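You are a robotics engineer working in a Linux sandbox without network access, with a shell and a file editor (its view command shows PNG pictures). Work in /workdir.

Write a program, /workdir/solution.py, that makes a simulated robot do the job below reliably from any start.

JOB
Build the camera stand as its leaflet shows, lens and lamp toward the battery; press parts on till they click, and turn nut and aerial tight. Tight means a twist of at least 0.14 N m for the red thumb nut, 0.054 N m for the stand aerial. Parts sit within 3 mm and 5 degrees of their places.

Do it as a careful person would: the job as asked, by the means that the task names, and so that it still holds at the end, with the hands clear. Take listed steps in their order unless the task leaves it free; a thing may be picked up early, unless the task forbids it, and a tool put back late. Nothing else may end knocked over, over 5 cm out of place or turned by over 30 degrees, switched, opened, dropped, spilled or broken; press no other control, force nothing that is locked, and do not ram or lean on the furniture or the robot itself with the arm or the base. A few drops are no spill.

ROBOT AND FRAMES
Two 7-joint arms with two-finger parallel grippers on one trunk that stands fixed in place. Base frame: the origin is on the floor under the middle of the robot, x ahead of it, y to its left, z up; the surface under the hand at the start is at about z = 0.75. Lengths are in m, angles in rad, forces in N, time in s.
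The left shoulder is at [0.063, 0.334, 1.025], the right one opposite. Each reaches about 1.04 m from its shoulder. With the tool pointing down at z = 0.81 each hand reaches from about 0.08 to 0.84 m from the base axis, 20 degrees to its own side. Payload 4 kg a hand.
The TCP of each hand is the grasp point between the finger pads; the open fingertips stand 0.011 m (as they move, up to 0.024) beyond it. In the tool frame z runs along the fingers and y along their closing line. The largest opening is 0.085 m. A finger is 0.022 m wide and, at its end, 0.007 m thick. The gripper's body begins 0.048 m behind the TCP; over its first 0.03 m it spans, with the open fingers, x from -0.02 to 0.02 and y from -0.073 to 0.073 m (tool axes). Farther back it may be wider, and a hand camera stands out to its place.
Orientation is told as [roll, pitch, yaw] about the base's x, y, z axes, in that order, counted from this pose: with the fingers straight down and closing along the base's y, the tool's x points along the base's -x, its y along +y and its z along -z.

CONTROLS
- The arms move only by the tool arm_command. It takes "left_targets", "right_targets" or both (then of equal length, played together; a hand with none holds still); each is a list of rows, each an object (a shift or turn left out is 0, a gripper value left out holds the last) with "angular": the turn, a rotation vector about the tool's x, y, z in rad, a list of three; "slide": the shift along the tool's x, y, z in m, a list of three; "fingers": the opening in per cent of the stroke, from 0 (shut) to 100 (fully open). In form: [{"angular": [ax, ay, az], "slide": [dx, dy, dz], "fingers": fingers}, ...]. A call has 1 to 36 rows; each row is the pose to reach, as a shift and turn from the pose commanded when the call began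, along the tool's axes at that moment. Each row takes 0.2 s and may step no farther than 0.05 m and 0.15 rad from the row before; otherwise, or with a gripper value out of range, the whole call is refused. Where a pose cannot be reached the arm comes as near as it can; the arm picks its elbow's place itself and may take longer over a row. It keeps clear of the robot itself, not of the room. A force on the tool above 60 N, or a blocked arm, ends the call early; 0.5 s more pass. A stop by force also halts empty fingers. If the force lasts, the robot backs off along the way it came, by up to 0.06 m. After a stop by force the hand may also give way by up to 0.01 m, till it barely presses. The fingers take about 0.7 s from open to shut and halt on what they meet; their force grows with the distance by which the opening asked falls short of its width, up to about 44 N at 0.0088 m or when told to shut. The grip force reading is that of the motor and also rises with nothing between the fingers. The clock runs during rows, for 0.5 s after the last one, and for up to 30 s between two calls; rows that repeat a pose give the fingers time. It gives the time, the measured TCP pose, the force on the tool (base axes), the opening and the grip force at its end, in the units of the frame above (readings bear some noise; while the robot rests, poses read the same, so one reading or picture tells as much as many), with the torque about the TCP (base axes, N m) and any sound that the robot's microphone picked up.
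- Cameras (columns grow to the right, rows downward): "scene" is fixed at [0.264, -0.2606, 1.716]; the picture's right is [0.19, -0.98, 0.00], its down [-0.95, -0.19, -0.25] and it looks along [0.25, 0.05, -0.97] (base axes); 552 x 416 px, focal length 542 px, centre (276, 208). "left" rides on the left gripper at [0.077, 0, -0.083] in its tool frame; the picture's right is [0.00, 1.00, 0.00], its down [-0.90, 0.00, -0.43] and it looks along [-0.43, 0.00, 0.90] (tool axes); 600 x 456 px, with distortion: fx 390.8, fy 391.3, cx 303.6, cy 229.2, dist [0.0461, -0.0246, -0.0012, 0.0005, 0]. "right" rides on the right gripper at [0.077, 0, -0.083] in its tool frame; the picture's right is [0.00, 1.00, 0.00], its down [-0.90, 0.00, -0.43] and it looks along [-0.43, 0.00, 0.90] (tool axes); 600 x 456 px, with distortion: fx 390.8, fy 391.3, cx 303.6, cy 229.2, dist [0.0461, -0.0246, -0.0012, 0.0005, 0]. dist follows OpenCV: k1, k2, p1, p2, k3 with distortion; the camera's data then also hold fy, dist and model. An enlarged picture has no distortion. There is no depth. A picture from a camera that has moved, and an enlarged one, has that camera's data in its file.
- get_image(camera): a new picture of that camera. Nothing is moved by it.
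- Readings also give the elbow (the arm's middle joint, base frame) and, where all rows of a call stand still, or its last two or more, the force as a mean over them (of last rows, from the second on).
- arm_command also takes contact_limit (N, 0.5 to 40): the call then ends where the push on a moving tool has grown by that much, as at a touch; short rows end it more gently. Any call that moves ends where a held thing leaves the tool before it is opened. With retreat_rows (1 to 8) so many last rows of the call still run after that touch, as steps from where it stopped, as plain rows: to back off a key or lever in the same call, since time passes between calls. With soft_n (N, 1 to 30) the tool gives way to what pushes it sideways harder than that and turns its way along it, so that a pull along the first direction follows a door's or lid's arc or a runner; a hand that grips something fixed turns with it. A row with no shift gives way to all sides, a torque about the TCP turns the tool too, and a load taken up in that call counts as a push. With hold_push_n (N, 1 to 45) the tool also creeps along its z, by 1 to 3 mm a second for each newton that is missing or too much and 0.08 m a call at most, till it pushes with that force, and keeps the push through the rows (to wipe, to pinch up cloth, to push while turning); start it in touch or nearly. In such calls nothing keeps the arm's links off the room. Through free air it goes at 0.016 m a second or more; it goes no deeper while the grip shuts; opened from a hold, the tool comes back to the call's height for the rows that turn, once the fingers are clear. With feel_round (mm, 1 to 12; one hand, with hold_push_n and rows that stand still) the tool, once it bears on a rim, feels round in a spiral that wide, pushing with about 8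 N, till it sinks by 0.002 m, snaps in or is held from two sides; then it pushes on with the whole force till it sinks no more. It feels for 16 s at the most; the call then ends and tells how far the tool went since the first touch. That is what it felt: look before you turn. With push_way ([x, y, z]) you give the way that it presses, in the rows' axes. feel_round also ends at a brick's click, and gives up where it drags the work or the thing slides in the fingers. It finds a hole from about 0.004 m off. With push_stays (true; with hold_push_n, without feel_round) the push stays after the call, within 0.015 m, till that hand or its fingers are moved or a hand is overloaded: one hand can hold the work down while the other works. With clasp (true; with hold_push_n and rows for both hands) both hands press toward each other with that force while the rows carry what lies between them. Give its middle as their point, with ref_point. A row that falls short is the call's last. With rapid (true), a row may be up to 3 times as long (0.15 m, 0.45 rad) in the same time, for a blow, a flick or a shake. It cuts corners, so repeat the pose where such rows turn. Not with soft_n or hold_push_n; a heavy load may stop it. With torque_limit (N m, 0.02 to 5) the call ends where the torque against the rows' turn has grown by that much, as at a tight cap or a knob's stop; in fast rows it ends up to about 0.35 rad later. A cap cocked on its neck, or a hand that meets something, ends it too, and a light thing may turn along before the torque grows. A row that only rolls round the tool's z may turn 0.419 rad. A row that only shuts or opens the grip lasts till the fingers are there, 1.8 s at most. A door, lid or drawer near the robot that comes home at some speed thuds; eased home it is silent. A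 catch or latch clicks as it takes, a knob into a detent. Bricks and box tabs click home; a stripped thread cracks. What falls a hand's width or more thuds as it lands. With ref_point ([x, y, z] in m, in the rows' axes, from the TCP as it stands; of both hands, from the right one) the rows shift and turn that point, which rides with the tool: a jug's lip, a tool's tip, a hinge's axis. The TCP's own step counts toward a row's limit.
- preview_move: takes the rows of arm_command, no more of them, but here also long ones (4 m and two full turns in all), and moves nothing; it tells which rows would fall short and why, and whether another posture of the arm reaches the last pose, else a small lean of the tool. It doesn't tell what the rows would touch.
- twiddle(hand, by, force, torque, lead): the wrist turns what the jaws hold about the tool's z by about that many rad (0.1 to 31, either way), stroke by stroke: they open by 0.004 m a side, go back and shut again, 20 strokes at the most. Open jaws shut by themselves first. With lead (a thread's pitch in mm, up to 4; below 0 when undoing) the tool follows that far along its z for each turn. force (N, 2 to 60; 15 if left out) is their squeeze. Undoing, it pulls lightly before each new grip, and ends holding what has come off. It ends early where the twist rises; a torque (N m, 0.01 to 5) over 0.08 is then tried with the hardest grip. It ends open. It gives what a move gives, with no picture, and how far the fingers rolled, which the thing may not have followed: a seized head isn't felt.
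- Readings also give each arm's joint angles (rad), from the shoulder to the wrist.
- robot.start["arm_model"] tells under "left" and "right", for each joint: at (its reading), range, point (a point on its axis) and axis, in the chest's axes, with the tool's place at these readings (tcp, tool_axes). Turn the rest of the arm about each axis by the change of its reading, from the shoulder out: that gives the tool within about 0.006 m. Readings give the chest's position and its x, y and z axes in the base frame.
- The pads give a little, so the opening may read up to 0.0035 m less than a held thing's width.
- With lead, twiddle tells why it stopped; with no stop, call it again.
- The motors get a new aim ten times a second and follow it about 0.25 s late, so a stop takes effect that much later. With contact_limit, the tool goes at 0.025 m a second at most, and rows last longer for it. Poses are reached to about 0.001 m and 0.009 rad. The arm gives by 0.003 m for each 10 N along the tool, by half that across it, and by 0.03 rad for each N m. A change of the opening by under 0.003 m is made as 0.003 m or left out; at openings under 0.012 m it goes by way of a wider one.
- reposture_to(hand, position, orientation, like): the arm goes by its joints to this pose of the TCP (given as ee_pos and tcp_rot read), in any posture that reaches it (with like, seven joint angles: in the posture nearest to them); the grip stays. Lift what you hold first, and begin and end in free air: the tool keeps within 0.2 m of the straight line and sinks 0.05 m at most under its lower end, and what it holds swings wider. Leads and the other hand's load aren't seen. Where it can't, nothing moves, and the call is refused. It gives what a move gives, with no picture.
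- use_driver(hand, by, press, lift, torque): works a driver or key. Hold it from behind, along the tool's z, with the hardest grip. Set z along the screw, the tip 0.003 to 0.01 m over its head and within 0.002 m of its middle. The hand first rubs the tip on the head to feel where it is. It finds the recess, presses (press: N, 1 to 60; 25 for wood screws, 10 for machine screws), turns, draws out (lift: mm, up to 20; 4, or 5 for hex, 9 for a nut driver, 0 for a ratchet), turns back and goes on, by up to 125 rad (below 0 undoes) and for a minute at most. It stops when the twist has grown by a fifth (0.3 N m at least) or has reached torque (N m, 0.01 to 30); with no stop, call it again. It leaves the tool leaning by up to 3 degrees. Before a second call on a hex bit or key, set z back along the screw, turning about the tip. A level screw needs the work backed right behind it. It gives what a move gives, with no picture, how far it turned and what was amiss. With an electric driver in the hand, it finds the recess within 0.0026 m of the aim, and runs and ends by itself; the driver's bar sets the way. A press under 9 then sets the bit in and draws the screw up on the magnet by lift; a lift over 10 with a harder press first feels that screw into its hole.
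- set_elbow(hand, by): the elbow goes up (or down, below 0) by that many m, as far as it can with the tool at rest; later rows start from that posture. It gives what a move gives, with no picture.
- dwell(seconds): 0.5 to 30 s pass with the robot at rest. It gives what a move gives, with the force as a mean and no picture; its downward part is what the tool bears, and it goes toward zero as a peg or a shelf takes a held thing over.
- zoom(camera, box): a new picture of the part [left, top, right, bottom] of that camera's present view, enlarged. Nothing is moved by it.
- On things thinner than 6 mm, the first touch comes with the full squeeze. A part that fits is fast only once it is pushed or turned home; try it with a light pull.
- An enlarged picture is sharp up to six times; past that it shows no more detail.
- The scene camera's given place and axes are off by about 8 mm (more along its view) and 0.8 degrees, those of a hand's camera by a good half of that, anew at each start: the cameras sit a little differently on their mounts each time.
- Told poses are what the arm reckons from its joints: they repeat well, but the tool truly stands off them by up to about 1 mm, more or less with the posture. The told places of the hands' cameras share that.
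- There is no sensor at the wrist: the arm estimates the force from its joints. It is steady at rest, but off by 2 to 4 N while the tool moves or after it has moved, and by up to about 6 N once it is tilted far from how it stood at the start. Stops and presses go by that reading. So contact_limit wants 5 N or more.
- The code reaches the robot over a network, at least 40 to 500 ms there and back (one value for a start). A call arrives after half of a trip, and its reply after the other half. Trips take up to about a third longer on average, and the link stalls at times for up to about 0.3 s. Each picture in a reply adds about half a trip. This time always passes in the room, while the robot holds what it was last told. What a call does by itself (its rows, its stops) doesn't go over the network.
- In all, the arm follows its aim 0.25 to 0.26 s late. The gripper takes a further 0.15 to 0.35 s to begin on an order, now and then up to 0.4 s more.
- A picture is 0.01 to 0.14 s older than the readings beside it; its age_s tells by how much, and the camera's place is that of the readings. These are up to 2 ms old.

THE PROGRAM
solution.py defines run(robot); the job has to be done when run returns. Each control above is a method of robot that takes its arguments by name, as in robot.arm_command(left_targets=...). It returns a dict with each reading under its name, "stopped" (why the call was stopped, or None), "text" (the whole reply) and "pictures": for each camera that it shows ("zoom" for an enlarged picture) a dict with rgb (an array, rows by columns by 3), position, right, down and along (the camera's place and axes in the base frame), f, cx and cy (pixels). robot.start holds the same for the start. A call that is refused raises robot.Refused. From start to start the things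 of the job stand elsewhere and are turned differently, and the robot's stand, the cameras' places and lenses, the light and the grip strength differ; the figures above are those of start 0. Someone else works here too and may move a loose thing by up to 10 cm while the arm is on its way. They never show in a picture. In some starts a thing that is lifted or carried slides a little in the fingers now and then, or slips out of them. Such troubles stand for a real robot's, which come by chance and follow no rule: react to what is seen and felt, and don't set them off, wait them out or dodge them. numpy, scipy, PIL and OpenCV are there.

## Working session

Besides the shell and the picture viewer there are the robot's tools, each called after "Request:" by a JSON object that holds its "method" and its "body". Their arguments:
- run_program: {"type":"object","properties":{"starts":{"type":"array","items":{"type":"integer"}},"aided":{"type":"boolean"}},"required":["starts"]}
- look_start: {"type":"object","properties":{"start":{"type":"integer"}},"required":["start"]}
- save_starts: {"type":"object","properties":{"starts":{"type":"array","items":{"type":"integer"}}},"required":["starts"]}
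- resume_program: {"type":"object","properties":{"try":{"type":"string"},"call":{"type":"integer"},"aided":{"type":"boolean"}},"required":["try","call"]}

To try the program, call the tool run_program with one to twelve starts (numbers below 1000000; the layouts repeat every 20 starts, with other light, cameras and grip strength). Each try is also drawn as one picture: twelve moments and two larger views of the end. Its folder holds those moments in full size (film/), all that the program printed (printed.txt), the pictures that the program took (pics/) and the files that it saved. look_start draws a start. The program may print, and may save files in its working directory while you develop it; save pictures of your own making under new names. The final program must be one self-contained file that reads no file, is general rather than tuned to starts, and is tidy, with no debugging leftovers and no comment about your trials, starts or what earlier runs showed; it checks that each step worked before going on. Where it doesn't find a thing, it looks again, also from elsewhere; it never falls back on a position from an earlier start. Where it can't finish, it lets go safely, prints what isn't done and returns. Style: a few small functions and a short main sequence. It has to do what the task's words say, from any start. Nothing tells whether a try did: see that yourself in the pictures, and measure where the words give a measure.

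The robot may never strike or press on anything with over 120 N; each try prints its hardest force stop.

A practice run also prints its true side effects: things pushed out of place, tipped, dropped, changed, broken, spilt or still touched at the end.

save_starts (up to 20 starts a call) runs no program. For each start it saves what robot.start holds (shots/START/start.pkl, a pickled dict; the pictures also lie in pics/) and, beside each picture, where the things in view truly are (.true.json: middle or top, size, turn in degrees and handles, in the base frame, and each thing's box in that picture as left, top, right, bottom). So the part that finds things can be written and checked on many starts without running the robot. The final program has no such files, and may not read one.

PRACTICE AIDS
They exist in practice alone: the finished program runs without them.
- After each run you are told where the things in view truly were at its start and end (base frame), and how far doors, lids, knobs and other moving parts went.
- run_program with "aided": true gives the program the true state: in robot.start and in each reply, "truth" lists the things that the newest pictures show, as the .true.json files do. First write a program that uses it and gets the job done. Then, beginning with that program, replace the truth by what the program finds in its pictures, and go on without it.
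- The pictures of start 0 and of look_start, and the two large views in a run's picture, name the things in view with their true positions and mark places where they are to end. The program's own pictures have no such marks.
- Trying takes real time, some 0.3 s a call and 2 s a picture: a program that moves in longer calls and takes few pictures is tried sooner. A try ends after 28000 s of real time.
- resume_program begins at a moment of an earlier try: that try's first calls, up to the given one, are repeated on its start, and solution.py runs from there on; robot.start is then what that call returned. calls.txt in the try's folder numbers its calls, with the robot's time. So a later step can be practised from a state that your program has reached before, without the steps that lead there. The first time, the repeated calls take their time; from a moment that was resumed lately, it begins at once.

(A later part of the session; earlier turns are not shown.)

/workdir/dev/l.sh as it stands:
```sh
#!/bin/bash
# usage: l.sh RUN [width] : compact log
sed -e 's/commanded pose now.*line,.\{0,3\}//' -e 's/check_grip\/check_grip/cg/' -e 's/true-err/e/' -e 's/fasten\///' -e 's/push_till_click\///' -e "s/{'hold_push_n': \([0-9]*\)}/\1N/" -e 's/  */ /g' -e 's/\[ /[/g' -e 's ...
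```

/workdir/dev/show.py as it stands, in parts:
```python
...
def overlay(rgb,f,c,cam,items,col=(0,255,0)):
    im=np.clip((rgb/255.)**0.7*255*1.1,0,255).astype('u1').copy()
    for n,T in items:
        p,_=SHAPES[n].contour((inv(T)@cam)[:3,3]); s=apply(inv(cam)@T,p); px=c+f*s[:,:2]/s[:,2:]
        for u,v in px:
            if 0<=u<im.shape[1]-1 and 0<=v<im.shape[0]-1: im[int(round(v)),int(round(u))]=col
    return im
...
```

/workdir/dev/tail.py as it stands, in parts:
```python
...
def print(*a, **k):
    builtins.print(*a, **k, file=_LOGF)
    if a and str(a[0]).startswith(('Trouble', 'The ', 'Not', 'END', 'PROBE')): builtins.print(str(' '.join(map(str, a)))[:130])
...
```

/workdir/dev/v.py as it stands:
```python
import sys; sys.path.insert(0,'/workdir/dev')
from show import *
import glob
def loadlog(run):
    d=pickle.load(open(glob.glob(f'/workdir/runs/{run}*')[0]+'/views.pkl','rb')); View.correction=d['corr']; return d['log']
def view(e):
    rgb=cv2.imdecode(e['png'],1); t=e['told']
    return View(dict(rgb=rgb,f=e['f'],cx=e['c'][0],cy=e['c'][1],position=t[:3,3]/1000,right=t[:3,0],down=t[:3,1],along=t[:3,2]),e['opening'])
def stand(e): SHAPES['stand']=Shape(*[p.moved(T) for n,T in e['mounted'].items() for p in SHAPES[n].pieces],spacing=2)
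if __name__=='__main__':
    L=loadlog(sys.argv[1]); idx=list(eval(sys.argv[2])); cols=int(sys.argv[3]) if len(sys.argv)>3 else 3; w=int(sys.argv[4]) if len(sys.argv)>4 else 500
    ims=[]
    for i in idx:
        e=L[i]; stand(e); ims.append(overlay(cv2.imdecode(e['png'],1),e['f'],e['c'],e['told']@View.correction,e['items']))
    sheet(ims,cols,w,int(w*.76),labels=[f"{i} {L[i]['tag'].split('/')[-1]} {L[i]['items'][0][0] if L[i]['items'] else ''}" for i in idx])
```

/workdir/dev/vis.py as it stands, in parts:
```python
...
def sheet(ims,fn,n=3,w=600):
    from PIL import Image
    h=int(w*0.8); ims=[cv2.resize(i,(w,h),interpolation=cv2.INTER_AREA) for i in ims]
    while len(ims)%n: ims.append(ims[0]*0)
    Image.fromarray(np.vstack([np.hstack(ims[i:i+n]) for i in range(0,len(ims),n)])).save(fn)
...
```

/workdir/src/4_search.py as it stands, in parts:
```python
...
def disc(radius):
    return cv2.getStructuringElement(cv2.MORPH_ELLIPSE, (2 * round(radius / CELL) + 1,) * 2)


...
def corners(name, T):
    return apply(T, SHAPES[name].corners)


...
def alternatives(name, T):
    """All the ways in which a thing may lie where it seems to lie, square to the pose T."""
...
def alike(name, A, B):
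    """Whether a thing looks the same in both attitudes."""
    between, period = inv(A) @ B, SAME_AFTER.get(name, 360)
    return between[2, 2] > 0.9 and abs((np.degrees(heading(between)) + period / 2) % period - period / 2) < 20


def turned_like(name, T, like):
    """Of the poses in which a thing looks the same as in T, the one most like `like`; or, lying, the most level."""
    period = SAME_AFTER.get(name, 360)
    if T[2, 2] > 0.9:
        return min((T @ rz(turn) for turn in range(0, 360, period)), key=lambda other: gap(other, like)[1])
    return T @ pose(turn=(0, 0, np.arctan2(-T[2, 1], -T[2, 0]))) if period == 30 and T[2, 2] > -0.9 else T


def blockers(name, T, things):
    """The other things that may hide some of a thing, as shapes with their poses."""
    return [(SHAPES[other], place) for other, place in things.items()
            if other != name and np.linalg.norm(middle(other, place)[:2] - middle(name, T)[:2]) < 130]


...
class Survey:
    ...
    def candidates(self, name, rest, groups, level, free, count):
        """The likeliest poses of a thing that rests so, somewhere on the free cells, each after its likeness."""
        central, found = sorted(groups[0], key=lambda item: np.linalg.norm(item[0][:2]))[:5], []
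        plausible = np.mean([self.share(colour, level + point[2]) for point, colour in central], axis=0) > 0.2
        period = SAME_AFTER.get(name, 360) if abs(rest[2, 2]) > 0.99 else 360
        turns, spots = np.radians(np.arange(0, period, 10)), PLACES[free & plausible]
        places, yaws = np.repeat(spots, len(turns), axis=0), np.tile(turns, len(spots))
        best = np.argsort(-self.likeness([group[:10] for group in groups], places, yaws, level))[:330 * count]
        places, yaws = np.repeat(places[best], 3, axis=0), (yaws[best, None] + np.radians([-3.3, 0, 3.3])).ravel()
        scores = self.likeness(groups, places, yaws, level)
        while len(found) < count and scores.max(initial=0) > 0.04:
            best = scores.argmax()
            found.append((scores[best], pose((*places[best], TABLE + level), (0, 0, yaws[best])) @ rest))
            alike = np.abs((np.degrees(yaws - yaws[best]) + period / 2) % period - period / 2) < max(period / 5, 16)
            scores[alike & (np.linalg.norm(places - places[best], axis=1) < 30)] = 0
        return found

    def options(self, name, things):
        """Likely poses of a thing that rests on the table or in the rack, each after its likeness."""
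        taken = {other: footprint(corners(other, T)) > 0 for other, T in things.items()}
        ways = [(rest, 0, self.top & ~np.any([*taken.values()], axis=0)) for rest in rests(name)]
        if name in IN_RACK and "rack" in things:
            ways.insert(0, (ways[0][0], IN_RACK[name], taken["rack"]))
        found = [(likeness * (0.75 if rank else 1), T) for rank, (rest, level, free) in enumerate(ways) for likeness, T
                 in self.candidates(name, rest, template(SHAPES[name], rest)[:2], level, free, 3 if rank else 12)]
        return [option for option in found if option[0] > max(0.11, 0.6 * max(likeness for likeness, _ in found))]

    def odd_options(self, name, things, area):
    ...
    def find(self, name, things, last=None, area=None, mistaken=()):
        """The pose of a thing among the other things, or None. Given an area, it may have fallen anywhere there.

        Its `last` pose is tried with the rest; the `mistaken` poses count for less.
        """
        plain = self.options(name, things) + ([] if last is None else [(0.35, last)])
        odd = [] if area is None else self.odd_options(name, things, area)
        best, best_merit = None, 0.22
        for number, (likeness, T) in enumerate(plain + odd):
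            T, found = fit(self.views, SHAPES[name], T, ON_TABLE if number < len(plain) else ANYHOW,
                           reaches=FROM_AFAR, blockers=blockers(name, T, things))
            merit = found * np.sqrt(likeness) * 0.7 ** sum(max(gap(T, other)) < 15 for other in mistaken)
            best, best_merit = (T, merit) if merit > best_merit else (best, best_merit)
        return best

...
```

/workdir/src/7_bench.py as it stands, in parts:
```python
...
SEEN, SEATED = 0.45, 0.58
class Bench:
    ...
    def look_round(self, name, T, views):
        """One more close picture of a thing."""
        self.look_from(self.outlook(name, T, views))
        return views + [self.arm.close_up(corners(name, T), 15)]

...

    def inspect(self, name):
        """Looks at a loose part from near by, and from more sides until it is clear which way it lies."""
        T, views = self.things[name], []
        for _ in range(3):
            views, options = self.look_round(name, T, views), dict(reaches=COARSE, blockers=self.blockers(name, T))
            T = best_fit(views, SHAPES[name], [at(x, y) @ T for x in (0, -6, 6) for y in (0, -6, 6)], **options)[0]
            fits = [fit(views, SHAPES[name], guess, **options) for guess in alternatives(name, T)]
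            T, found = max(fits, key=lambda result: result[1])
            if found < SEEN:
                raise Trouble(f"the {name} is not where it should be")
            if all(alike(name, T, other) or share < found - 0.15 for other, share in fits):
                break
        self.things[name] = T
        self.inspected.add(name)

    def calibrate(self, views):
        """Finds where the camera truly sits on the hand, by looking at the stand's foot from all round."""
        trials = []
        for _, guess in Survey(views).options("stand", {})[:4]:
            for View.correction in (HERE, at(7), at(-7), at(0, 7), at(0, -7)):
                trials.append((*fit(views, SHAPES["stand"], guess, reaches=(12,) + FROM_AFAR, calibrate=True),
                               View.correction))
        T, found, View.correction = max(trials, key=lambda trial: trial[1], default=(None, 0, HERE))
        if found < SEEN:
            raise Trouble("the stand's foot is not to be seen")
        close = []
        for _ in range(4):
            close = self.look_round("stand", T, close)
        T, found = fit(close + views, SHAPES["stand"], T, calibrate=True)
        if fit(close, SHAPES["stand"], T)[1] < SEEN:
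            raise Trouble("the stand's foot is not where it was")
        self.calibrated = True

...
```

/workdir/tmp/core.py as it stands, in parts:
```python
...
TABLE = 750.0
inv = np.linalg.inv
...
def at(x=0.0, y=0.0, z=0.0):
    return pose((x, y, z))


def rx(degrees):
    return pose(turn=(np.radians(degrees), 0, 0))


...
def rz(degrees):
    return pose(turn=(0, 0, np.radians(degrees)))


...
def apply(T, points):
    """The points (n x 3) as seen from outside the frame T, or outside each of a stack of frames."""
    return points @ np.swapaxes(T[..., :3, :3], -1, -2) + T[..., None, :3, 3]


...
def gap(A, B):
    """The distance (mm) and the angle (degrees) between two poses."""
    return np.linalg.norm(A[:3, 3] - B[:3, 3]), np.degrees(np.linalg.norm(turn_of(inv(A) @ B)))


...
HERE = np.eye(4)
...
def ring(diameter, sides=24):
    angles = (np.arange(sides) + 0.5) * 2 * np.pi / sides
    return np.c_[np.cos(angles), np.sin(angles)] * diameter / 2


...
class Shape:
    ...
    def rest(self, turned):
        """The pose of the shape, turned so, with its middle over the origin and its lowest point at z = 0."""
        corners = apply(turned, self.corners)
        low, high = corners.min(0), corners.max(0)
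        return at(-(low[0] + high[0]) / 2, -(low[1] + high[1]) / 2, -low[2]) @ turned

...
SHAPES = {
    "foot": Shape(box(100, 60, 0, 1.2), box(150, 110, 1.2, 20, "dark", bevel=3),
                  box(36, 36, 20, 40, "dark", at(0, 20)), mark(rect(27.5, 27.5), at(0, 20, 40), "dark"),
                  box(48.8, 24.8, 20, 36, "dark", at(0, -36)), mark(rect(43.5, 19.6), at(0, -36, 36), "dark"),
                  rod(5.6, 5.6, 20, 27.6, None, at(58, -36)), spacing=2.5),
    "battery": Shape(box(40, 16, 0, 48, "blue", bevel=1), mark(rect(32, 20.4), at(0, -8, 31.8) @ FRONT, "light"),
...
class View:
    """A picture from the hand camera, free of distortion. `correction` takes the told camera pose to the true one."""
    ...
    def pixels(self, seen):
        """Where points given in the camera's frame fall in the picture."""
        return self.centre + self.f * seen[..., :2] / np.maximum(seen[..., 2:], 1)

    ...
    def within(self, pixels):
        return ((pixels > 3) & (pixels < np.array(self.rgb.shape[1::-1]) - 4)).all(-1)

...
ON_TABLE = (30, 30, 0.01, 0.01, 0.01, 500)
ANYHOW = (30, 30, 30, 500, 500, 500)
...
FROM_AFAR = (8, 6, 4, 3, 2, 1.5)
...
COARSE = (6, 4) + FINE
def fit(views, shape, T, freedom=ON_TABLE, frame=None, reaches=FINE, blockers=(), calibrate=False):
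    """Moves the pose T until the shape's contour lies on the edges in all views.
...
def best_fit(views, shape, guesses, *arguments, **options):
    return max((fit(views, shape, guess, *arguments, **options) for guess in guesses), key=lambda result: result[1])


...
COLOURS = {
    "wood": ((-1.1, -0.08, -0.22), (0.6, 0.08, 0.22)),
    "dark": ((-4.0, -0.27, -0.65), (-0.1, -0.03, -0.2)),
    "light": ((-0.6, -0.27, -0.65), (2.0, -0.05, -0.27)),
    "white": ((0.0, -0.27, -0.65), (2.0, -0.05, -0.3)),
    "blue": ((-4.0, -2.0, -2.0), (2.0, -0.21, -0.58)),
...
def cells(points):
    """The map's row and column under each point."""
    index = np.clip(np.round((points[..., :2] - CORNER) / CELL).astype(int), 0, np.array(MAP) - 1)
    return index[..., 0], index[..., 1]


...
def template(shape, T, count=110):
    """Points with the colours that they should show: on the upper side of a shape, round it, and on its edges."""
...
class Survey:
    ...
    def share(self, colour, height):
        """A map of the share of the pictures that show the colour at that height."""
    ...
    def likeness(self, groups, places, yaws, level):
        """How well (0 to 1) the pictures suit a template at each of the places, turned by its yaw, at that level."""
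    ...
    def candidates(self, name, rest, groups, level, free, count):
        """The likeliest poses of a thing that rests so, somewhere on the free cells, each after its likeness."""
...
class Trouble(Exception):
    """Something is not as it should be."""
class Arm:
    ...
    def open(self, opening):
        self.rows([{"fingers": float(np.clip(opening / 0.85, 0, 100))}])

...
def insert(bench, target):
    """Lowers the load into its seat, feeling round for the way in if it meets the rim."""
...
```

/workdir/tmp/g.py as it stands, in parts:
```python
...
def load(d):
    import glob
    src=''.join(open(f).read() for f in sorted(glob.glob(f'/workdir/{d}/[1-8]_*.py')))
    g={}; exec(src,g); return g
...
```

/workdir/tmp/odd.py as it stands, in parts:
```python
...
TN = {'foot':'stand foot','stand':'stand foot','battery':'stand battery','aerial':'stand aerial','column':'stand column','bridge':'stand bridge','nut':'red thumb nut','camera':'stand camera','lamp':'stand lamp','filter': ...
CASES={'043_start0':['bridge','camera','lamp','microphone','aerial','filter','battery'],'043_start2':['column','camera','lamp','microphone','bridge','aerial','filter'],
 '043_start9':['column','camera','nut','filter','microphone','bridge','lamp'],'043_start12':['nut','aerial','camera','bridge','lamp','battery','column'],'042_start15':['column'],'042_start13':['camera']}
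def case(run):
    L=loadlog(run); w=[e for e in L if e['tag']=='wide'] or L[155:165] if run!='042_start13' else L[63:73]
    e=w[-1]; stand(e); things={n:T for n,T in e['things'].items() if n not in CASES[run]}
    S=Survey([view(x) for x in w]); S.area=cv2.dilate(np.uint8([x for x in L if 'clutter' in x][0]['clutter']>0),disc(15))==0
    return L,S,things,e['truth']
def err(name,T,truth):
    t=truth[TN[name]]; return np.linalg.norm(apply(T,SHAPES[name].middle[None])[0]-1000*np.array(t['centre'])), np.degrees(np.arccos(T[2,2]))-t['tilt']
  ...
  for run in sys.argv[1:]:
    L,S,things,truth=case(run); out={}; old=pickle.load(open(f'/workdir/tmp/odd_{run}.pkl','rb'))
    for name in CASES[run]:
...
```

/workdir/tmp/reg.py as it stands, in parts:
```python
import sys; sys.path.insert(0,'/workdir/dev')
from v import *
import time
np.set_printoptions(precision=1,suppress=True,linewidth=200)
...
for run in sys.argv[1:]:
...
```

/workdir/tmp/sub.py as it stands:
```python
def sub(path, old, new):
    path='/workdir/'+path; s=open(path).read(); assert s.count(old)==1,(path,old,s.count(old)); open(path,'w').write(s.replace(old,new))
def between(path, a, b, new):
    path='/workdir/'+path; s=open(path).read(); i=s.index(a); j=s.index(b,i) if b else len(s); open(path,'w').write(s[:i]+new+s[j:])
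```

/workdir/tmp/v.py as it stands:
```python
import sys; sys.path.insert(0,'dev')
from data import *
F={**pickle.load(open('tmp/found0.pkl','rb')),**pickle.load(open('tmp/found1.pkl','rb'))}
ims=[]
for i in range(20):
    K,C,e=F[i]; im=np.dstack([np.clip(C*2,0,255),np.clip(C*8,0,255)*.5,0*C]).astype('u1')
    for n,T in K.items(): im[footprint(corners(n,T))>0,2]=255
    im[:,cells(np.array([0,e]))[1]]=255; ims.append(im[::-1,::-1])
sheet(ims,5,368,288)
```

```bash
cd /workdir/tmp && cat > ed.py <<'EOF'
from sub import *
sub('src/4_search.py','''        return [option for option in found if option[0] > max(0.11, 0.6 * max(likeness for likeness, _ in found))]
''','''        most, T = max(found, key=lambda option: option[0], default=(0, HERE))
        found += [(most, at(*shift) @ T) for shift in np.r_[ring(12, 6), ring(32, 6)]]
        return [option for option in found if option[0] > max(0.11, 0.6 * most)]
''')
EOF
python3 ed.py && cd .. && (python3 tmp/reg.py 041_start5 041_start6 041_start7 041_start8 041_start11 041_start14 042_start0 042_start10 & python3 tmp/reg.py 042_start13 042_start15 042_start4 043_start12 043_start2 043_start9 040_start1 040_start3; wait); ls dev; cat dev/data.py
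```

```text
042_start13 21s 
041_start5 21s 
041_start6 22s 
042_start15 23s  rack:5.6,True
041_start7 20s 
042_start4 22s  rack:5.9,True
041_start8 23s 
043_start12 21s  bridge:8.5,True
041_start11 22s 
043_start2 22s  rack:6.4,True
043_start9 21s  rack:14.3,True
041_start14 23s  camera:0.0,False aerial:1.6,True
040_start1 20s 
042_start0 20s  camera:4.5,False
042_start10 19s  rack:5.9,True
040_start3 20s  microphone:1.6,True aerial:3.7,True
base.py
bundle.py
data.py
exp.py
exp2.py
exp_common.py
kin.py
l.sh
model.py
resume.py
show.py
tail.py
v.py
vis.py
import sys,glob,pickle; sys.path.insert(0,'/workdir/dev')
from show import *
RUNS=['/workdir/runs/025_start0']+glob.glob('/workdir/runs/02[678]_start*')
RUNS=sorted(RUNS,key=lambda r:int(r.split('start')[1])%20)
NAMES={'foot':'stand foot','battery':'stand battery','aerial':'stand aerial','column':'stand column','bridge':'stand bridge','nut':'red thumb nut','camera':'stand camera','lamp':'stand lamp','filter':'lamp filter','microphone':'plug-in microphone'}
def load(i):
    d=pickle.load(open(RUNS[i]+'/survey.pkl','rb')); return d
def truepose(n,t):
    c=1000*np.array(t['centre']); T=at(*c)@rz(t['yaw'])
    if n in('battery','camera','lamp') and t['tilt']>45: T=T@rx(90)
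    if n=='microphone': T=T@rz(130.4)@ry(82)
    return T@at(*-SHAPES[n].middle*[1,1,1]) if n!='foot' else T@at(z=-20)
```

```bash
cd /workdir/tmp && cat > ed.py <<'EOF'
from sub import *
between('src/7_bench.py','    def inspect(self','    def calibrate','''    def inspect(self, name):
        """Looks at a loose part from near by, and from more sides until it is clear which way it lies."""
        T, views, fallen = self.things[name], [], name in self.fallen
        for count in (1, 2, 3):
            views = self.look_round(name, T, views)
            if count == 3 or not fallen:
                seen, found, clear = attitude(views, name, T, ANYHOW if fallen else ON_TABLE, self.blockers(name, T))
                if found > SEEN and clear:
                    break
        if found < SEEN:
            self.mistaken[name].append(T)
            raise Trouble(f"the {name} is not where it should be")
        self.things[name] = turned_like(name, seen, T)
        self.inspected.add(name)

''')
sub('src/4_search.py','''def turned_like(''','''def attitude(views, name, T, freedom, hiding):
    """How close views show a thing to lie near T, the share of its contour found, and whether no other way fits."""
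    options = dict(freedom=freedom, reaches=COARSE, blockers=hiding)
    T = best_fit(views, SHAPES[name], [at(x, y) @ T for x in (0, -6, 6) for y in (0, -6, 6)], **options)[0]
    fits = [fit(views, SHAPES[name], guess, **options) for guess in alternatives(name, T)]
    T, found = max(fits, key=lambda result: result[1])
    return T, found, all(alike(name, T, other) or share < found - 0.15 for other, share in fits)


def turned_like(''')
EOF
python3 ed.py && cd .. && cat > tmp/odd2.py <<'EOF'
from odd import *
for run in sys.argv[1:]:
    L,S,things,truth=case(run); old=pickle.load(open(f'/workdir/tmp/odd_{run}.pkl','rb')); known=dict(things); out={}
    for name in CASES[run]:
        good=[r for r in old[name][1] if err(name,r[3],truth)[0]<4 and abs(err(name,r[3],truth)[1])<6]
        if good: known[name]=max(good,key=lambda r:r[0])[3]
    for name in CASES[run]:
        if os.environ.get('ONLY') and name not in os.environ['ONLY']: continue
        others={n:T for n,T in known.items() if n!=name}; t0=time.time()
        T=S.find(name,others,None,S.area); line=f'{run} {name} tilt {truth[TN[name]]["tilt"]} t{time.time()-t0:.0f} '
        if T is None: print(line,'NONE',flush=True); continue
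        T=turned_like(name,T,T); line+=str(np.array(err(name,T,truth))); close=[view(e) for e in L if e['tag']=='close '+name]
        if close:
            T,f,c=attitude(close,name,T,ANYHOW,blockers(name,T,others)); T=turned_like(name,T,T); line+=f' close {len(close)} {np.array(err(name,T,truth))} {f:.2f} {c}'
        out[name]=(T,others); print(line,flush=True)
    if not os.environ.get('ONLY'): pickle.dump(out,open(f'/workdir/tmp/odd2_{run}.pkl','wb'))
EOF
cd tmp; (python3 odd2.py 043_start0 043_start2 042_start15 > o1.txt 2>&1 & python3 odd2.py 043_start9 043_start12 042_start13 > o2.txt 2>&1; wait); cat o1.txt o2.txt
```

```text
Still running in the background as job /tmp/bash_jobs.1000/34ec47639dd4 (pid 6323).
```

```bash
cd /workdir && grep -h "^END" runs/04[0-3]*/log.txt; grep -h "^SW" runs/043_start12/log.txt | cut -c1-120 | head -44; dev/l.sh 042_start15 150 | grep -n -B6 -A6 '!elbow' | head -40
```

```text
END t 1161.2 elbow 187 calls 287 pics 88 real 1112
END t 2432.7 elbow 119 calls 528 pics 216 real 2393
END t 1848.3 elbow 171 calls 517 pics 302 real 1553
END t 1052.3 elbow 164 calls 268 pics 87 real 1046
END t 1645.1 elbow 144 calls 386 pics 114 real 1756
END t 1669.2 elbow 199 calls 372 pics 118 real 1683
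END t 1722.9 elbow 143 calls 401 pics 134 real 1793
END t 944.8 elbow 181 calls 266 pics 85 real 1012
END t 995.7 elbow 172 calls 278 pics 89 real 1014
END t 2849.6 elbow 136 calls 715 pics 373 real 2663
END t 1012.0 elbow 217 calls 299 pics 89 real 990
END t 1789.4 elbow 112 calls 379 pics 277 real 1621
END t 1825.3 elbow 57 calls 391 pics 264 real 1674
END t 1177.5 elbow 199 calls 285 pics 91 real 1102
END t 409.9 elbow 114 calls 152 pics 57 real 361
END t 433.0 elbow 296 calls 142 pics 57 real 376
END t 476.2 elbow 206 calls 166 pics 60 real 417
END t 437.6 elbow 213 calls 148 pics 57 real 387
SW start [ 1.4  3.  -2.4 16.6  0.8 11.9 27.4] [ 185.1 -318.2 1426.9]
SW yaw 0 [ 1.3  3.  -2.4 16.6  0.8 11.8 27.4] [ 181.8 -318.8 1427. ]
SW yaw -20 [ 1.8  3.  -1.9 16.7  0.6 11.8 24.2] [ 181.  -313.9 1428.3]
SW yaw -40 [ 2.2  3.  -1.3 16.6  0.4 11.9 20.8] [ 182.  -306.9 1427. ]
SW yaw -60 [ 2.7  2.9 -0.7 16.7  0.2 11.8 17.5] [ 176.  -304.  1428.1]
SW yaw -80 [ 3.   2.9 -0.2 16.7  0.  11.9 14.2] [ 176.1 -298.9 1428.1]
SW yaw -100 [ 3.9  2.8  0.9 16.7 -0.2 11.8 11. ] [ 172.  -290.  1428.1]
SW yaw -120 [ 4.3  2.9  1.4 16.8 -0.4 11.8  7.7] [ 170.9 -285.  1428.2]
SW yaw -100 [ 3.7  2.9  0.8 16.6 -0.3 11.9 11.1] [ 174.9 -291.1 1428. ]
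SW yaw -80 [ 3.2  2.9  0.1 16.7 -0.  11.8 14.3] [ 174.9 -297.2 1428. ]
SW yaw -60 [ 2.8  2.9 -0.6 16.7  0.2 11.8 17.5] [ 177.  -302.2 1428. ]
SW yaw -40 [ 2.2  3.  -1.3 16.6  0.4 11.9 20.9] [ 181.1 -308.1 1426.8]
SW yaw -20 [ 1.7  3.  -2.  16.6  0.6 11.8 24.1] [ 182.1 -314.9 1427. ]
SW yaw 0 [ 1.4  3.  -2.3 16.6  0.8 11.9 27.5] [ 182.9 -317.8 1427.1]
25- see#21 take_stock/survey/check_seat column [-0.7 -0.3 -4.2] [0.2 -0.1 0.1] 0.23 e [39.8 195.9 15.2] 
26- survey t214 # [22] wall -692.5 missing [] moved {'rack': array([5.4, 0.])} off {'microphone': 4}
27--- mark 4 t214.4 real 206
28- inspect#32 battery 1 [0.98, 0.77, 0.51, 0.51] [0.8 0.1] up [0. 1. 0.]
29-== battery t233 move price 13.2 grip 40/58 *0 slant 35 35 [437.7 -412.5 758.] -> [400. -364. 758.]
30- see#33 take/sight battery [-0.2 0. -0.1] [-0. 0. -0.] 0.91 e [0. -0.1 -0.] 
31: !elbow 60 [399.7 -352.7 813.1] [-1.1 1. -1.2 2.1 0.9 0.9 0.9]
32: !elbow 68 [403.4 -347.2 816.6] [-1.1 0.9 -1.2 2.1 0.9 0.8 1.]
33- t263 travel/move z 29.3 F [-1.8 0.6 -1.3] w 40.0 row 2: the arm was blocked (upper arm on something outsid 
34- !travel put_down [400. -352.9 811.2] [8.6 19.5] q [-10.5 9.3 -12.2 21.1 8.6 8.1 9.7] model [-8.1 7.2 -4. 20.5 -4.2 7.5 23.8]
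35-Trouble: the arm was stopped (stopped in row 2 (right hand): the arm was blocked (upper arm on something outside); the commanded pose is now the measu
36--- mark 5 t263.4 real 242
37: !elbow 68 [403.2 -347.2 816.5] [-1.1 0.9 -1.2 2.1 0.9 0.8 1.]
38- t265 take_stock z 29.2 F [-1.8 0.6 -1.3] w 40.0 
39- see#34 take_stock/survey/check_seat aerial [3.5 2.8 0.1] [1.6 0.2 0.1] 0.23 e [-49.8 -275.2 16.4] 
40- see#35 take_stock/survey/check_seat column [-0.9 0.7 -5.] [0.3 -0.6 5.7] 0.26 e [40.7 196.3 14.5] 
41- survey t318 # [36] wall -692.5 missing [] moved {'rack': array([9.6, 0.4])} off {'microphone': 4, 'aerial': 4}
42--- mark 6 t318.1 real 311
43-== battery t318 move price 13.2 grip 40/58 *0 slant 0 35 [490.2 -272.5 1071.5] -> [400. -364. 758.]
44: !elbow 57 [400.7 -350.4 919.8] [-1.2 0.9 -1.6 2. 0.8 1.2 0.9]
45: !elbow 66 [400.6 -349.2 919.9] [-1.2 0.9 -1.6 2. 0.7 1.1 0.9]
46- t345 travel/move z 131.9 F [-0.7 -1. -1.] w 40.0 row 2: the arm was blocked (upper arm on something outsid 
47- !travel put_down [400. -352.9 811.2] [108.8 21.4] q [-11.6 8.7 -15.5 19.9 7.2 11.4 9.4] model [-8.1 7.2 -4. 20.5 -4.2 7.5 23.8]
48-Trouble: the arm was stopped (stopped in row 2 (right hand): the arm was blocked (upper arm on something outside); the commanded pose is now the measu
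49--- mark 7 t345.2 real 332
50: !elbow 66 [400.6 -349.2 920.] [-1.2 0.9 -1.6 2. 0.7 1.1 0.9]
51- t347 take_stock z 132.0 F [-1.2 -0.5 -1.1] w 40.0 
52- see#46 take_stock/survey/check_seat aerial [3.5 0.9 5.8] [0.8 -1.6 -0.3] 0.23 e [-51.1 -273.9 22.1] 
53- see#47 take_stock/survey/check_seat column [-0.5 -0.5 -5.1] [-0.3 -0.5 0.] 0.22 e [40. 196.1 14.4] 
54- survey t398 # [48] wall -690.0 missing [] moved {} off {'microphone': 4}
55--- mark 8 t398.0 real 398
56-== battery t398 move price 13.3 grip 40/58 *0 slant 0 35 [508.4 -262.4 1071.3] -> [400. -364. 758.]
57: !elbow 61 [399.8 -352.8 917.4] [-1.1 0.9 -1.6 2. 0.9 1.3 0.7]
58- t424 travel/move z 126.5 F [-0.5 -0.1 0.1] w 40.0 row 19: the arm was blocked (upper arm on something outsi 
59- !travel put_down [400. -352.9 811.2] [106.2 29.1] q [-10.7 9.4 -16.5 20. 8.9 13. 7.] model [-8.1 7.2 -4. 20.5 -4.2 7.5 23.8]
60-Trouble: the arm was stopped (stopped in row 19 (right hand): the arm was blocked (upper arm on something outside); the commanded pose is now the meas
61--- mark 9 t424.9 real 420
62: !elbow 61 [399.8 -352.7 917.3] [-1.1 0.9 -1.6 2. 0.9 1.3 0.7]
63- t426 take_stock z 126.4 F [-0.8 0. 0.1] w 40.0 
64- see#58 take_stock/survey/check_seat aerial [3.1 2.6 -1.6] [1.1 -0.3 0.2] 0.22 e [-49.7 -274.3 14.8] 
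```

```bash
cd /workdir/tmp; cat o1.txt o2.txt
```

```text
043_start0 bridge tilt 0 t44 [480.89 169.17]
043_start0 camera tilt 90 t39 [0.78 1.15] close 3 [0.65 0.03] 0.94 False
043_start0 lamp tilt 90 t78 [10.78 48.61] close 3 [ 13.06 -47.03] 0.37 False
043_start0 microphone tilt 82 t26 [1.21 0.  ] close 3 [1.34 0.3 ] 0.65 True
043_start0 aerial tilt 90 t26 [ 1.06 -0.39] close 3 [0.88 0.16] 0.78 True
043_start0 filter tilt 90 t8 [ 1.12 -0.82] close 3 [0.87 0.21] 0.96 False
043_start0 battery tilt 90 t24 [1.11 0.73] close 3 [ 1.05 -0.4 ] 0.90 True
043_start2 column tilt 90 t23 [ 1.49 -0.27] close 3 [ 1.13 -0.36] 0.82 True
043_start2 camera tilt 90 t39 [0.73 0.85] close 3 [0.91 0.01] 0.87 False
043_start2 lamp tilt 90 t73 [ 4.27 11.57] close 3 [0.6  0.84] 0.88 True
043_start2 microphone tilt 82 t22 [1.36 4.21] close 3 [ 1.15 -0.19] 0.77 True
043_start2 bridge tilt 0 t38 [  9.27 178.31] close 3 [  8.67 179.28] 0.84 False
043_start2 aerial tilt 0 t26 [0.95 0.53] close 3 [0.61 0.34] 0.68 True
043_start2 filter tilt 76 t11 [ 1.25 28.31] close 3 [ 0.57 28.13] 0.79 False
042_start15 column tilt 73 t32 [1.33 0.79]
043_start9 column tilt 0 t32 [1.54 0.04]
043_start9 camera tilt 90 t45 [ 0.72 -0.07] close 3 [0.6  0.14] 0.89 False
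043_start9 nut tilt 0 t12 [1.22 1.48] close 3 [1.05 1.15] 0.94 True
043_start9 filter tilt 90 t9 [1.16 0.24] close 3 [0.8  0.07] 1.00 False
043_start9 microphone tilt 180 t28 [ 0.59 -0.1 ] close 3 [ 0.55 -0.21] 0.95 True
043_start9 bridge tilt 180 t53 [ 0.92 -0.25] close 3 [ 0.75 -1.19] 0.96 True
043_start9 lamp tilt 90 t87 [0.81 0.31] close 3 [0.42 0.6 ] 0.89 True
043_start12 nut tilt 0 t9 [1.64 0.82] close 3 [1.57 2.28] 0.76 True
043_start12 aerial tilt 0 t25 [1.17 0.49] close 3 [1.2  0.35] 0.80 True
043_start12 camera tilt 90 t41 [1.7  1.35]
043_start12 bridge tilt 0 t46 [2.09 0.  ] close 3 [  8.31 177.98] 0.86 False
043_start12 lamp tilt 90 t76 [ 1.4  -0.61] close 3 [ 0.88 -0.4 ] 0.75 True
043_start12 battery tilt 180 t26 [ 2.28 -1.  ] close 3 [ 2.04 -0.31] 0.87 False
043_start12 column tilt 107 t34 [2.74 0.23] close 3 [2.09 0.34] 0.88 True
042_start13 camera tilt 65 t44 [ 0.79 -3.42]
```

```bash
cd /workdir/tmp && cat > ed.py <<'EOF'
from sub import *
between('src/4_search.py','def attitude(','def turned_like(','''def settle(views, name, guesses, freedom, reaches, hiding):
    """The fits of a resting thing from several guesses, the best first. None counts that sinks into the table."""
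    fits = [fit(views, SHAPES[name], T, freedom, reaches=reaches, blockers=hiding) for T in guesses]
    fits = [(T, found * (corners(name, T)[:, 2].min() > TABLE - 3)) for T, found in fits]
    return sorted(fits, key=lambda result: -result[1])


def attitude(views, name, T, freedom, hiding):
    """How close views show a thing to lie near T, the share of its contour found, and whether no other way fits."""
    T = settle(views, name, [at(x, y) @ T for x in (0, -6, 6) for y in (0, -6, 6)], freedom, COARSE, hiding)[0][0]
    (T, found), *others = settle(views, name, alternatives(name, T), freedom, COARSE, hiding)
    return T, found, all(alike(name, T, other) or share < found - 0.15 for other, share in others)


''')
sub('src/4_search.py','''            T, found = fit(self.views, SHAPES[name], T, ON_TABLE if number < len(plain) else ANYHOW,
                           reaches=FROM_AFAR, blockers=blockers(name, T, things))
''','''            freedom = ON_TABLE if number < len(plain) else ANYHOW
            T, found = settle(self.views, name, [T], freedom, FROM_AFAR, blockers(name, T, things))[0]
''')
EOF
python3 ed.py; cd ..; python3 - <<'EOF'
import sys; sys.path.insert(0,'/workdir/dev')
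from v import *
L=loadlog('043_start0'); idx=[i for i,e in enumerate(L) if e['tag']=='close lamp']; print(idx,L[idx[0]]['truth']['stand lamp'])
T,_=pickle.load(open('/workdir/tmp/odd2_043_start0.pkl','rb'))['lamp']
ims=[overlay(cv2.imdecode(L[i]['png'],1),L[i]['f'],L[i]['c'],L[i]['told']@View.correction,[]) for i in idx]
sheet(ims,3,450,400)
EOF
```

```text
[54, 55, 56] {'name': 'stand lamp', 'centre': [0.493, -0.173, 0.766], 'size': [0.05, 0.032, 0.052], 'yaw': 69.0, 'tilt': 90, 'foot_top_z': [0.75, 0.782]}
```

View /workdir/tmp/a.png

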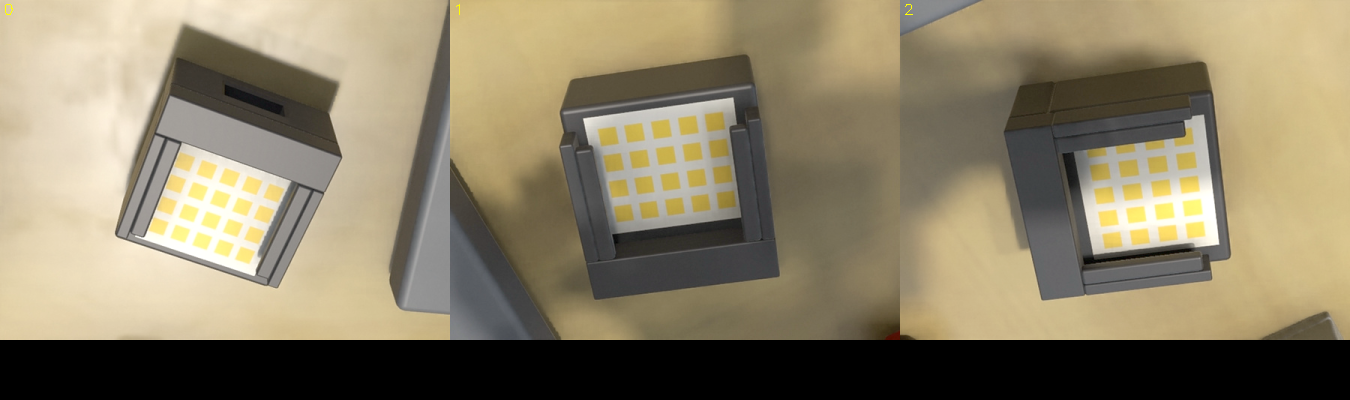

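```bash
cd /workdir/tmp && cat > t1.py <<'EOF'
from odd import *
for run in ('043_start0','043_start2'):
    L,S,things,truth=case(run); t=truth['stand lamp']; c=1000*np.array(t['centre'])
    close=[view(e) for e in L if e['tag']=='close lamp']; rest=SHAPES['lamp'].rest(rx(-90))
    T,f=best_fit(close,SHAPES['lamp'],[at(c[0],c[1],TABLE)@rz(y)@rest for y in range(0,360,10)],reaches=COARSE); print(run,f,err('lamp',T,truth),t)
    spot=T@inv(rest); yaw=np.arctan2(spot[1,0],spot[0,0]); G=template(SHAPES['lamp'],rest)
    print([S.likeness([g],spot[None,:2,3],np.array([yaw]),0) for g in G[:2]], fit(S.views,SHAPES['lamp'],T,reaches=FROM_AFAR)[1])
    P=apply(T,np.array([[x,-12.2,31.7+z] for x in (-8,0,8) for z in (-8,0,8)]))
    print({k:round(float(np.mean([S.share(k,24)[cells(p)] for p in P])),2) for k in COLOURS})
    print([(round(float(lk),2),round(err('lamp',O,truth)[0]),round(gap(O,T)[1])) for lk,O in S.options('lamp',things)][:24])
    print([(round(float(lk),2),round(err('lamp',O,truth)[0]),round(gap(O,T)[1])) for lk,O in S.candidates('lamp',rest,G[:2],0,S.top,3)])
    for v in S.views:
        px=v.pixels(apply(inv(v.camera),P))
        if v.within(px).all():
            r,g,b=np.log(v.rgb[px[:,1].astype(int),px[:,0].astype(int)].mean(0)+6); q=v.pixels(apply(inv(v.camera),np.array([[c[0]+40,c[1]+30,TABLE]])))[0].astype(int); R,Gr,B=np.log(v.rgb[q[1],q[0]]+6.); print(np.array([g-Gr,r-g-R+Gr,g-b-Gr+B]),end='')
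    print()
EOF
python3 t1.py
```

```text
043_start0 0.85530555 (np.float64(0.6320012151618917), np.float64(2.29362139236855e-06)) {'name': 'stand lamp', 'centre': [0.493, -0.173, 0.766], 'size': [0.05, 0.032, 0.052], 'yaw': 69.0, 'tilt': 90, 'foot_top_z': [0.75, 0.782]}
[array([0.79], dtype=float32), array([0.9], dtype=float32)] 0.542839175668904
{'wood': 0.57, 'dark': 0.0, 'light': 0.01, 'white': 0.0, 'blue': 0.0, 'red': 0.0, 'orange': 0.0}
[(0.37, 290, 180), (0.37, 137, 180), (0.35, 288, 180), (0.35, 290, 180), (0.33, 132, 180), (0.32, 217, 180), (0.32, 216, 180), (0.32, 135, 180), (0.32, 608, 180), (0.32, 221, 180), (0.31, 136, 180), (0.3, 603, 180), (0.28, 18, 93), (0.26, 298, 107), (0.25, 19, 179), (0.24, 287, 88), (0.23, 293, 158), (0.23, 608, 68), (0.28, 19, 121), (0.27, 21, 125), (0.25, 266, 92), (0.28, 18, 121), (0.27, 17, 127), (0.25, 257, 93)]
[(0.31, 293, 158), (0.31, 285, 95), (0.3, 608, 68)]
[1.09 0.06 0.23][ 0.4  -0.06 -0.19][ 0.12 -0.01  0.08][ 0.41 -0.06 -0.17][ 0.72 -0.05  0.05][ 0.39 -0.06 -0.16][ 0.66 -0.03 -0.04][ 0.43 -0.07 -0.14]
043_start2 0.8918169 (np.float64(0.49101203782504177), np.float64(-1.034793370990883e-07)) {'name': 'stand lamp', 'centre': [0.603, -0.3, 0.766], 'size': [0.05, 0.032, 0.052], 'yaw': 143.0, 'tilt': 90, 'foot_top_z': [0.75, 0.782]}
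[array([0.84], dtype=float32), array([0.57], dtype=float32)] 0.520438536880897
{'wood': 0.97, 'dark': 0.0, 'light': 0.0, 'white': 0.0, 'blue': 0.0, 'red': 0.0, 'orange': 0.0}
[(0.34, 314, 180), (0.33, 315, 180), (0.31, 315, 180), (0.31, 312, 180), (0.29, 184, 180), (0.29, 177, 180), (0.28, 381, 180), (0.27, 17, 180), (0.27, 421, 180), (0.26, 387, 180), (0.26, 389, 180), (0.26, 14, 180), (0.29, 17, 90), (0.24, 431, 154), (0.23, 16, 156), (0.24, 312, 27), (0.21, 329, 120), (0.21, 180, 134), (0.28, 176, 161), (0.27, 14, 109), (0.25, 17, 130), (0.27, 14, 122), (0.27, 171, 154), (0.27, 176, 97)]
[(0.31, 130, 37), (0.3, 310, 27), (0.29, 135, 134)]
[0.6  0.07 0.09][ 0.54 -0.01 -0.01][ 0.64 -0.04  0.02][ 0.44 -0.04 -0.07][ 0.82 -0.07 -0.12][ 0.49 -0.07 -0.23][ 0.48 -0.05 -0.05][ 0.38 -0.04 -0.07]
```

```bash
cd /workdir/tmp && cat > ed.py <<'EOF'
from sub import *
sub('src/4_search.py','''        plausible = np.mean([self.share(colour, level + point[2]) for point, colour in central], axis=0) > 0.2
''','''        plausible = np.mean([cv2.dilate(self.share(colour, level + z), disc(np.hypot(x, y) // 5 * 5))
                             for (x, y, z), colour in central], axis=0) > 0.2
''')
EOF
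python3 ed.py; (ONLY=lamp,bridge python3 odd2.py 043_start0 043_start9 > o1.txt 2>&1 & ONLY=lamp,bridge python3 odd2.py 043_start2 043_start12 > o2.txt 2>&1; wait); cat o1.txt o2.txt
```

```text
043_start0 bridge tilt 0 t51 [0.98 1.19]
043_start0 lamp tilt 90 t89 [ 0.98 -0.03] close 3 [0.58 0.12] 0.85 True
043_start9 bridge tilt 180 t65 [ 0.92 -0.25] close 3 [ 0.75 -1.19] 0.96 True
043_start9 lamp tilt 90 t104 [0.81 0.31] close 3 [0.42 0.6 ] 0.89 True
043_start2 lamp tilt 90 t89 [0.29 0.55] close 3 [0.6  0.84] 0.88 True
043_start2 bridge tilt 0 t49 [  9.27 178.31] close 3 [  8.67 179.28] 0.84 False
043_start12 bridge tilt 0 t58 [2.08 1.41] close 3 [1.97 1.69] 0.85 True
043_start12 lamp tilt 90 t95 [ 1.4  -0.61] close 3 [ 0.88 -0.4 ] 0.75 True
```

```bash
cd /workdir; python3 - <<'EOF'
import sys; sys.path.insert(0,'/workdir/dev')
from v import *
L=loadlog('043_start2'); idx=[i for i,e in enumerate(L) if e['tag']=='close bridge']; print(idx,L[idx[0]]['truth']['stand bridge'])
T,_=pickle.load(open('/workdir/tmp/odd2_043_start2.pkl','rb'))['bridge']
ims=[overlay(cv2.imdecode(L[i]['png'],1),L[i]['f'],L[i]['c'],L[i]['told']@View.correction,[('bridge',T)]) for i in idx]
sheet(ims,3,450,360)
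EOF
```

```text
[39, 40, 41] {'name': 'stand bridge', 'centre': [0.67, -0.409, 0.779], 'size': [0.164, 0.03, 0.019], 'yaw': -88.0, 'tilt': 0, 'foot_top_z': [0.77, 0.789]}
```

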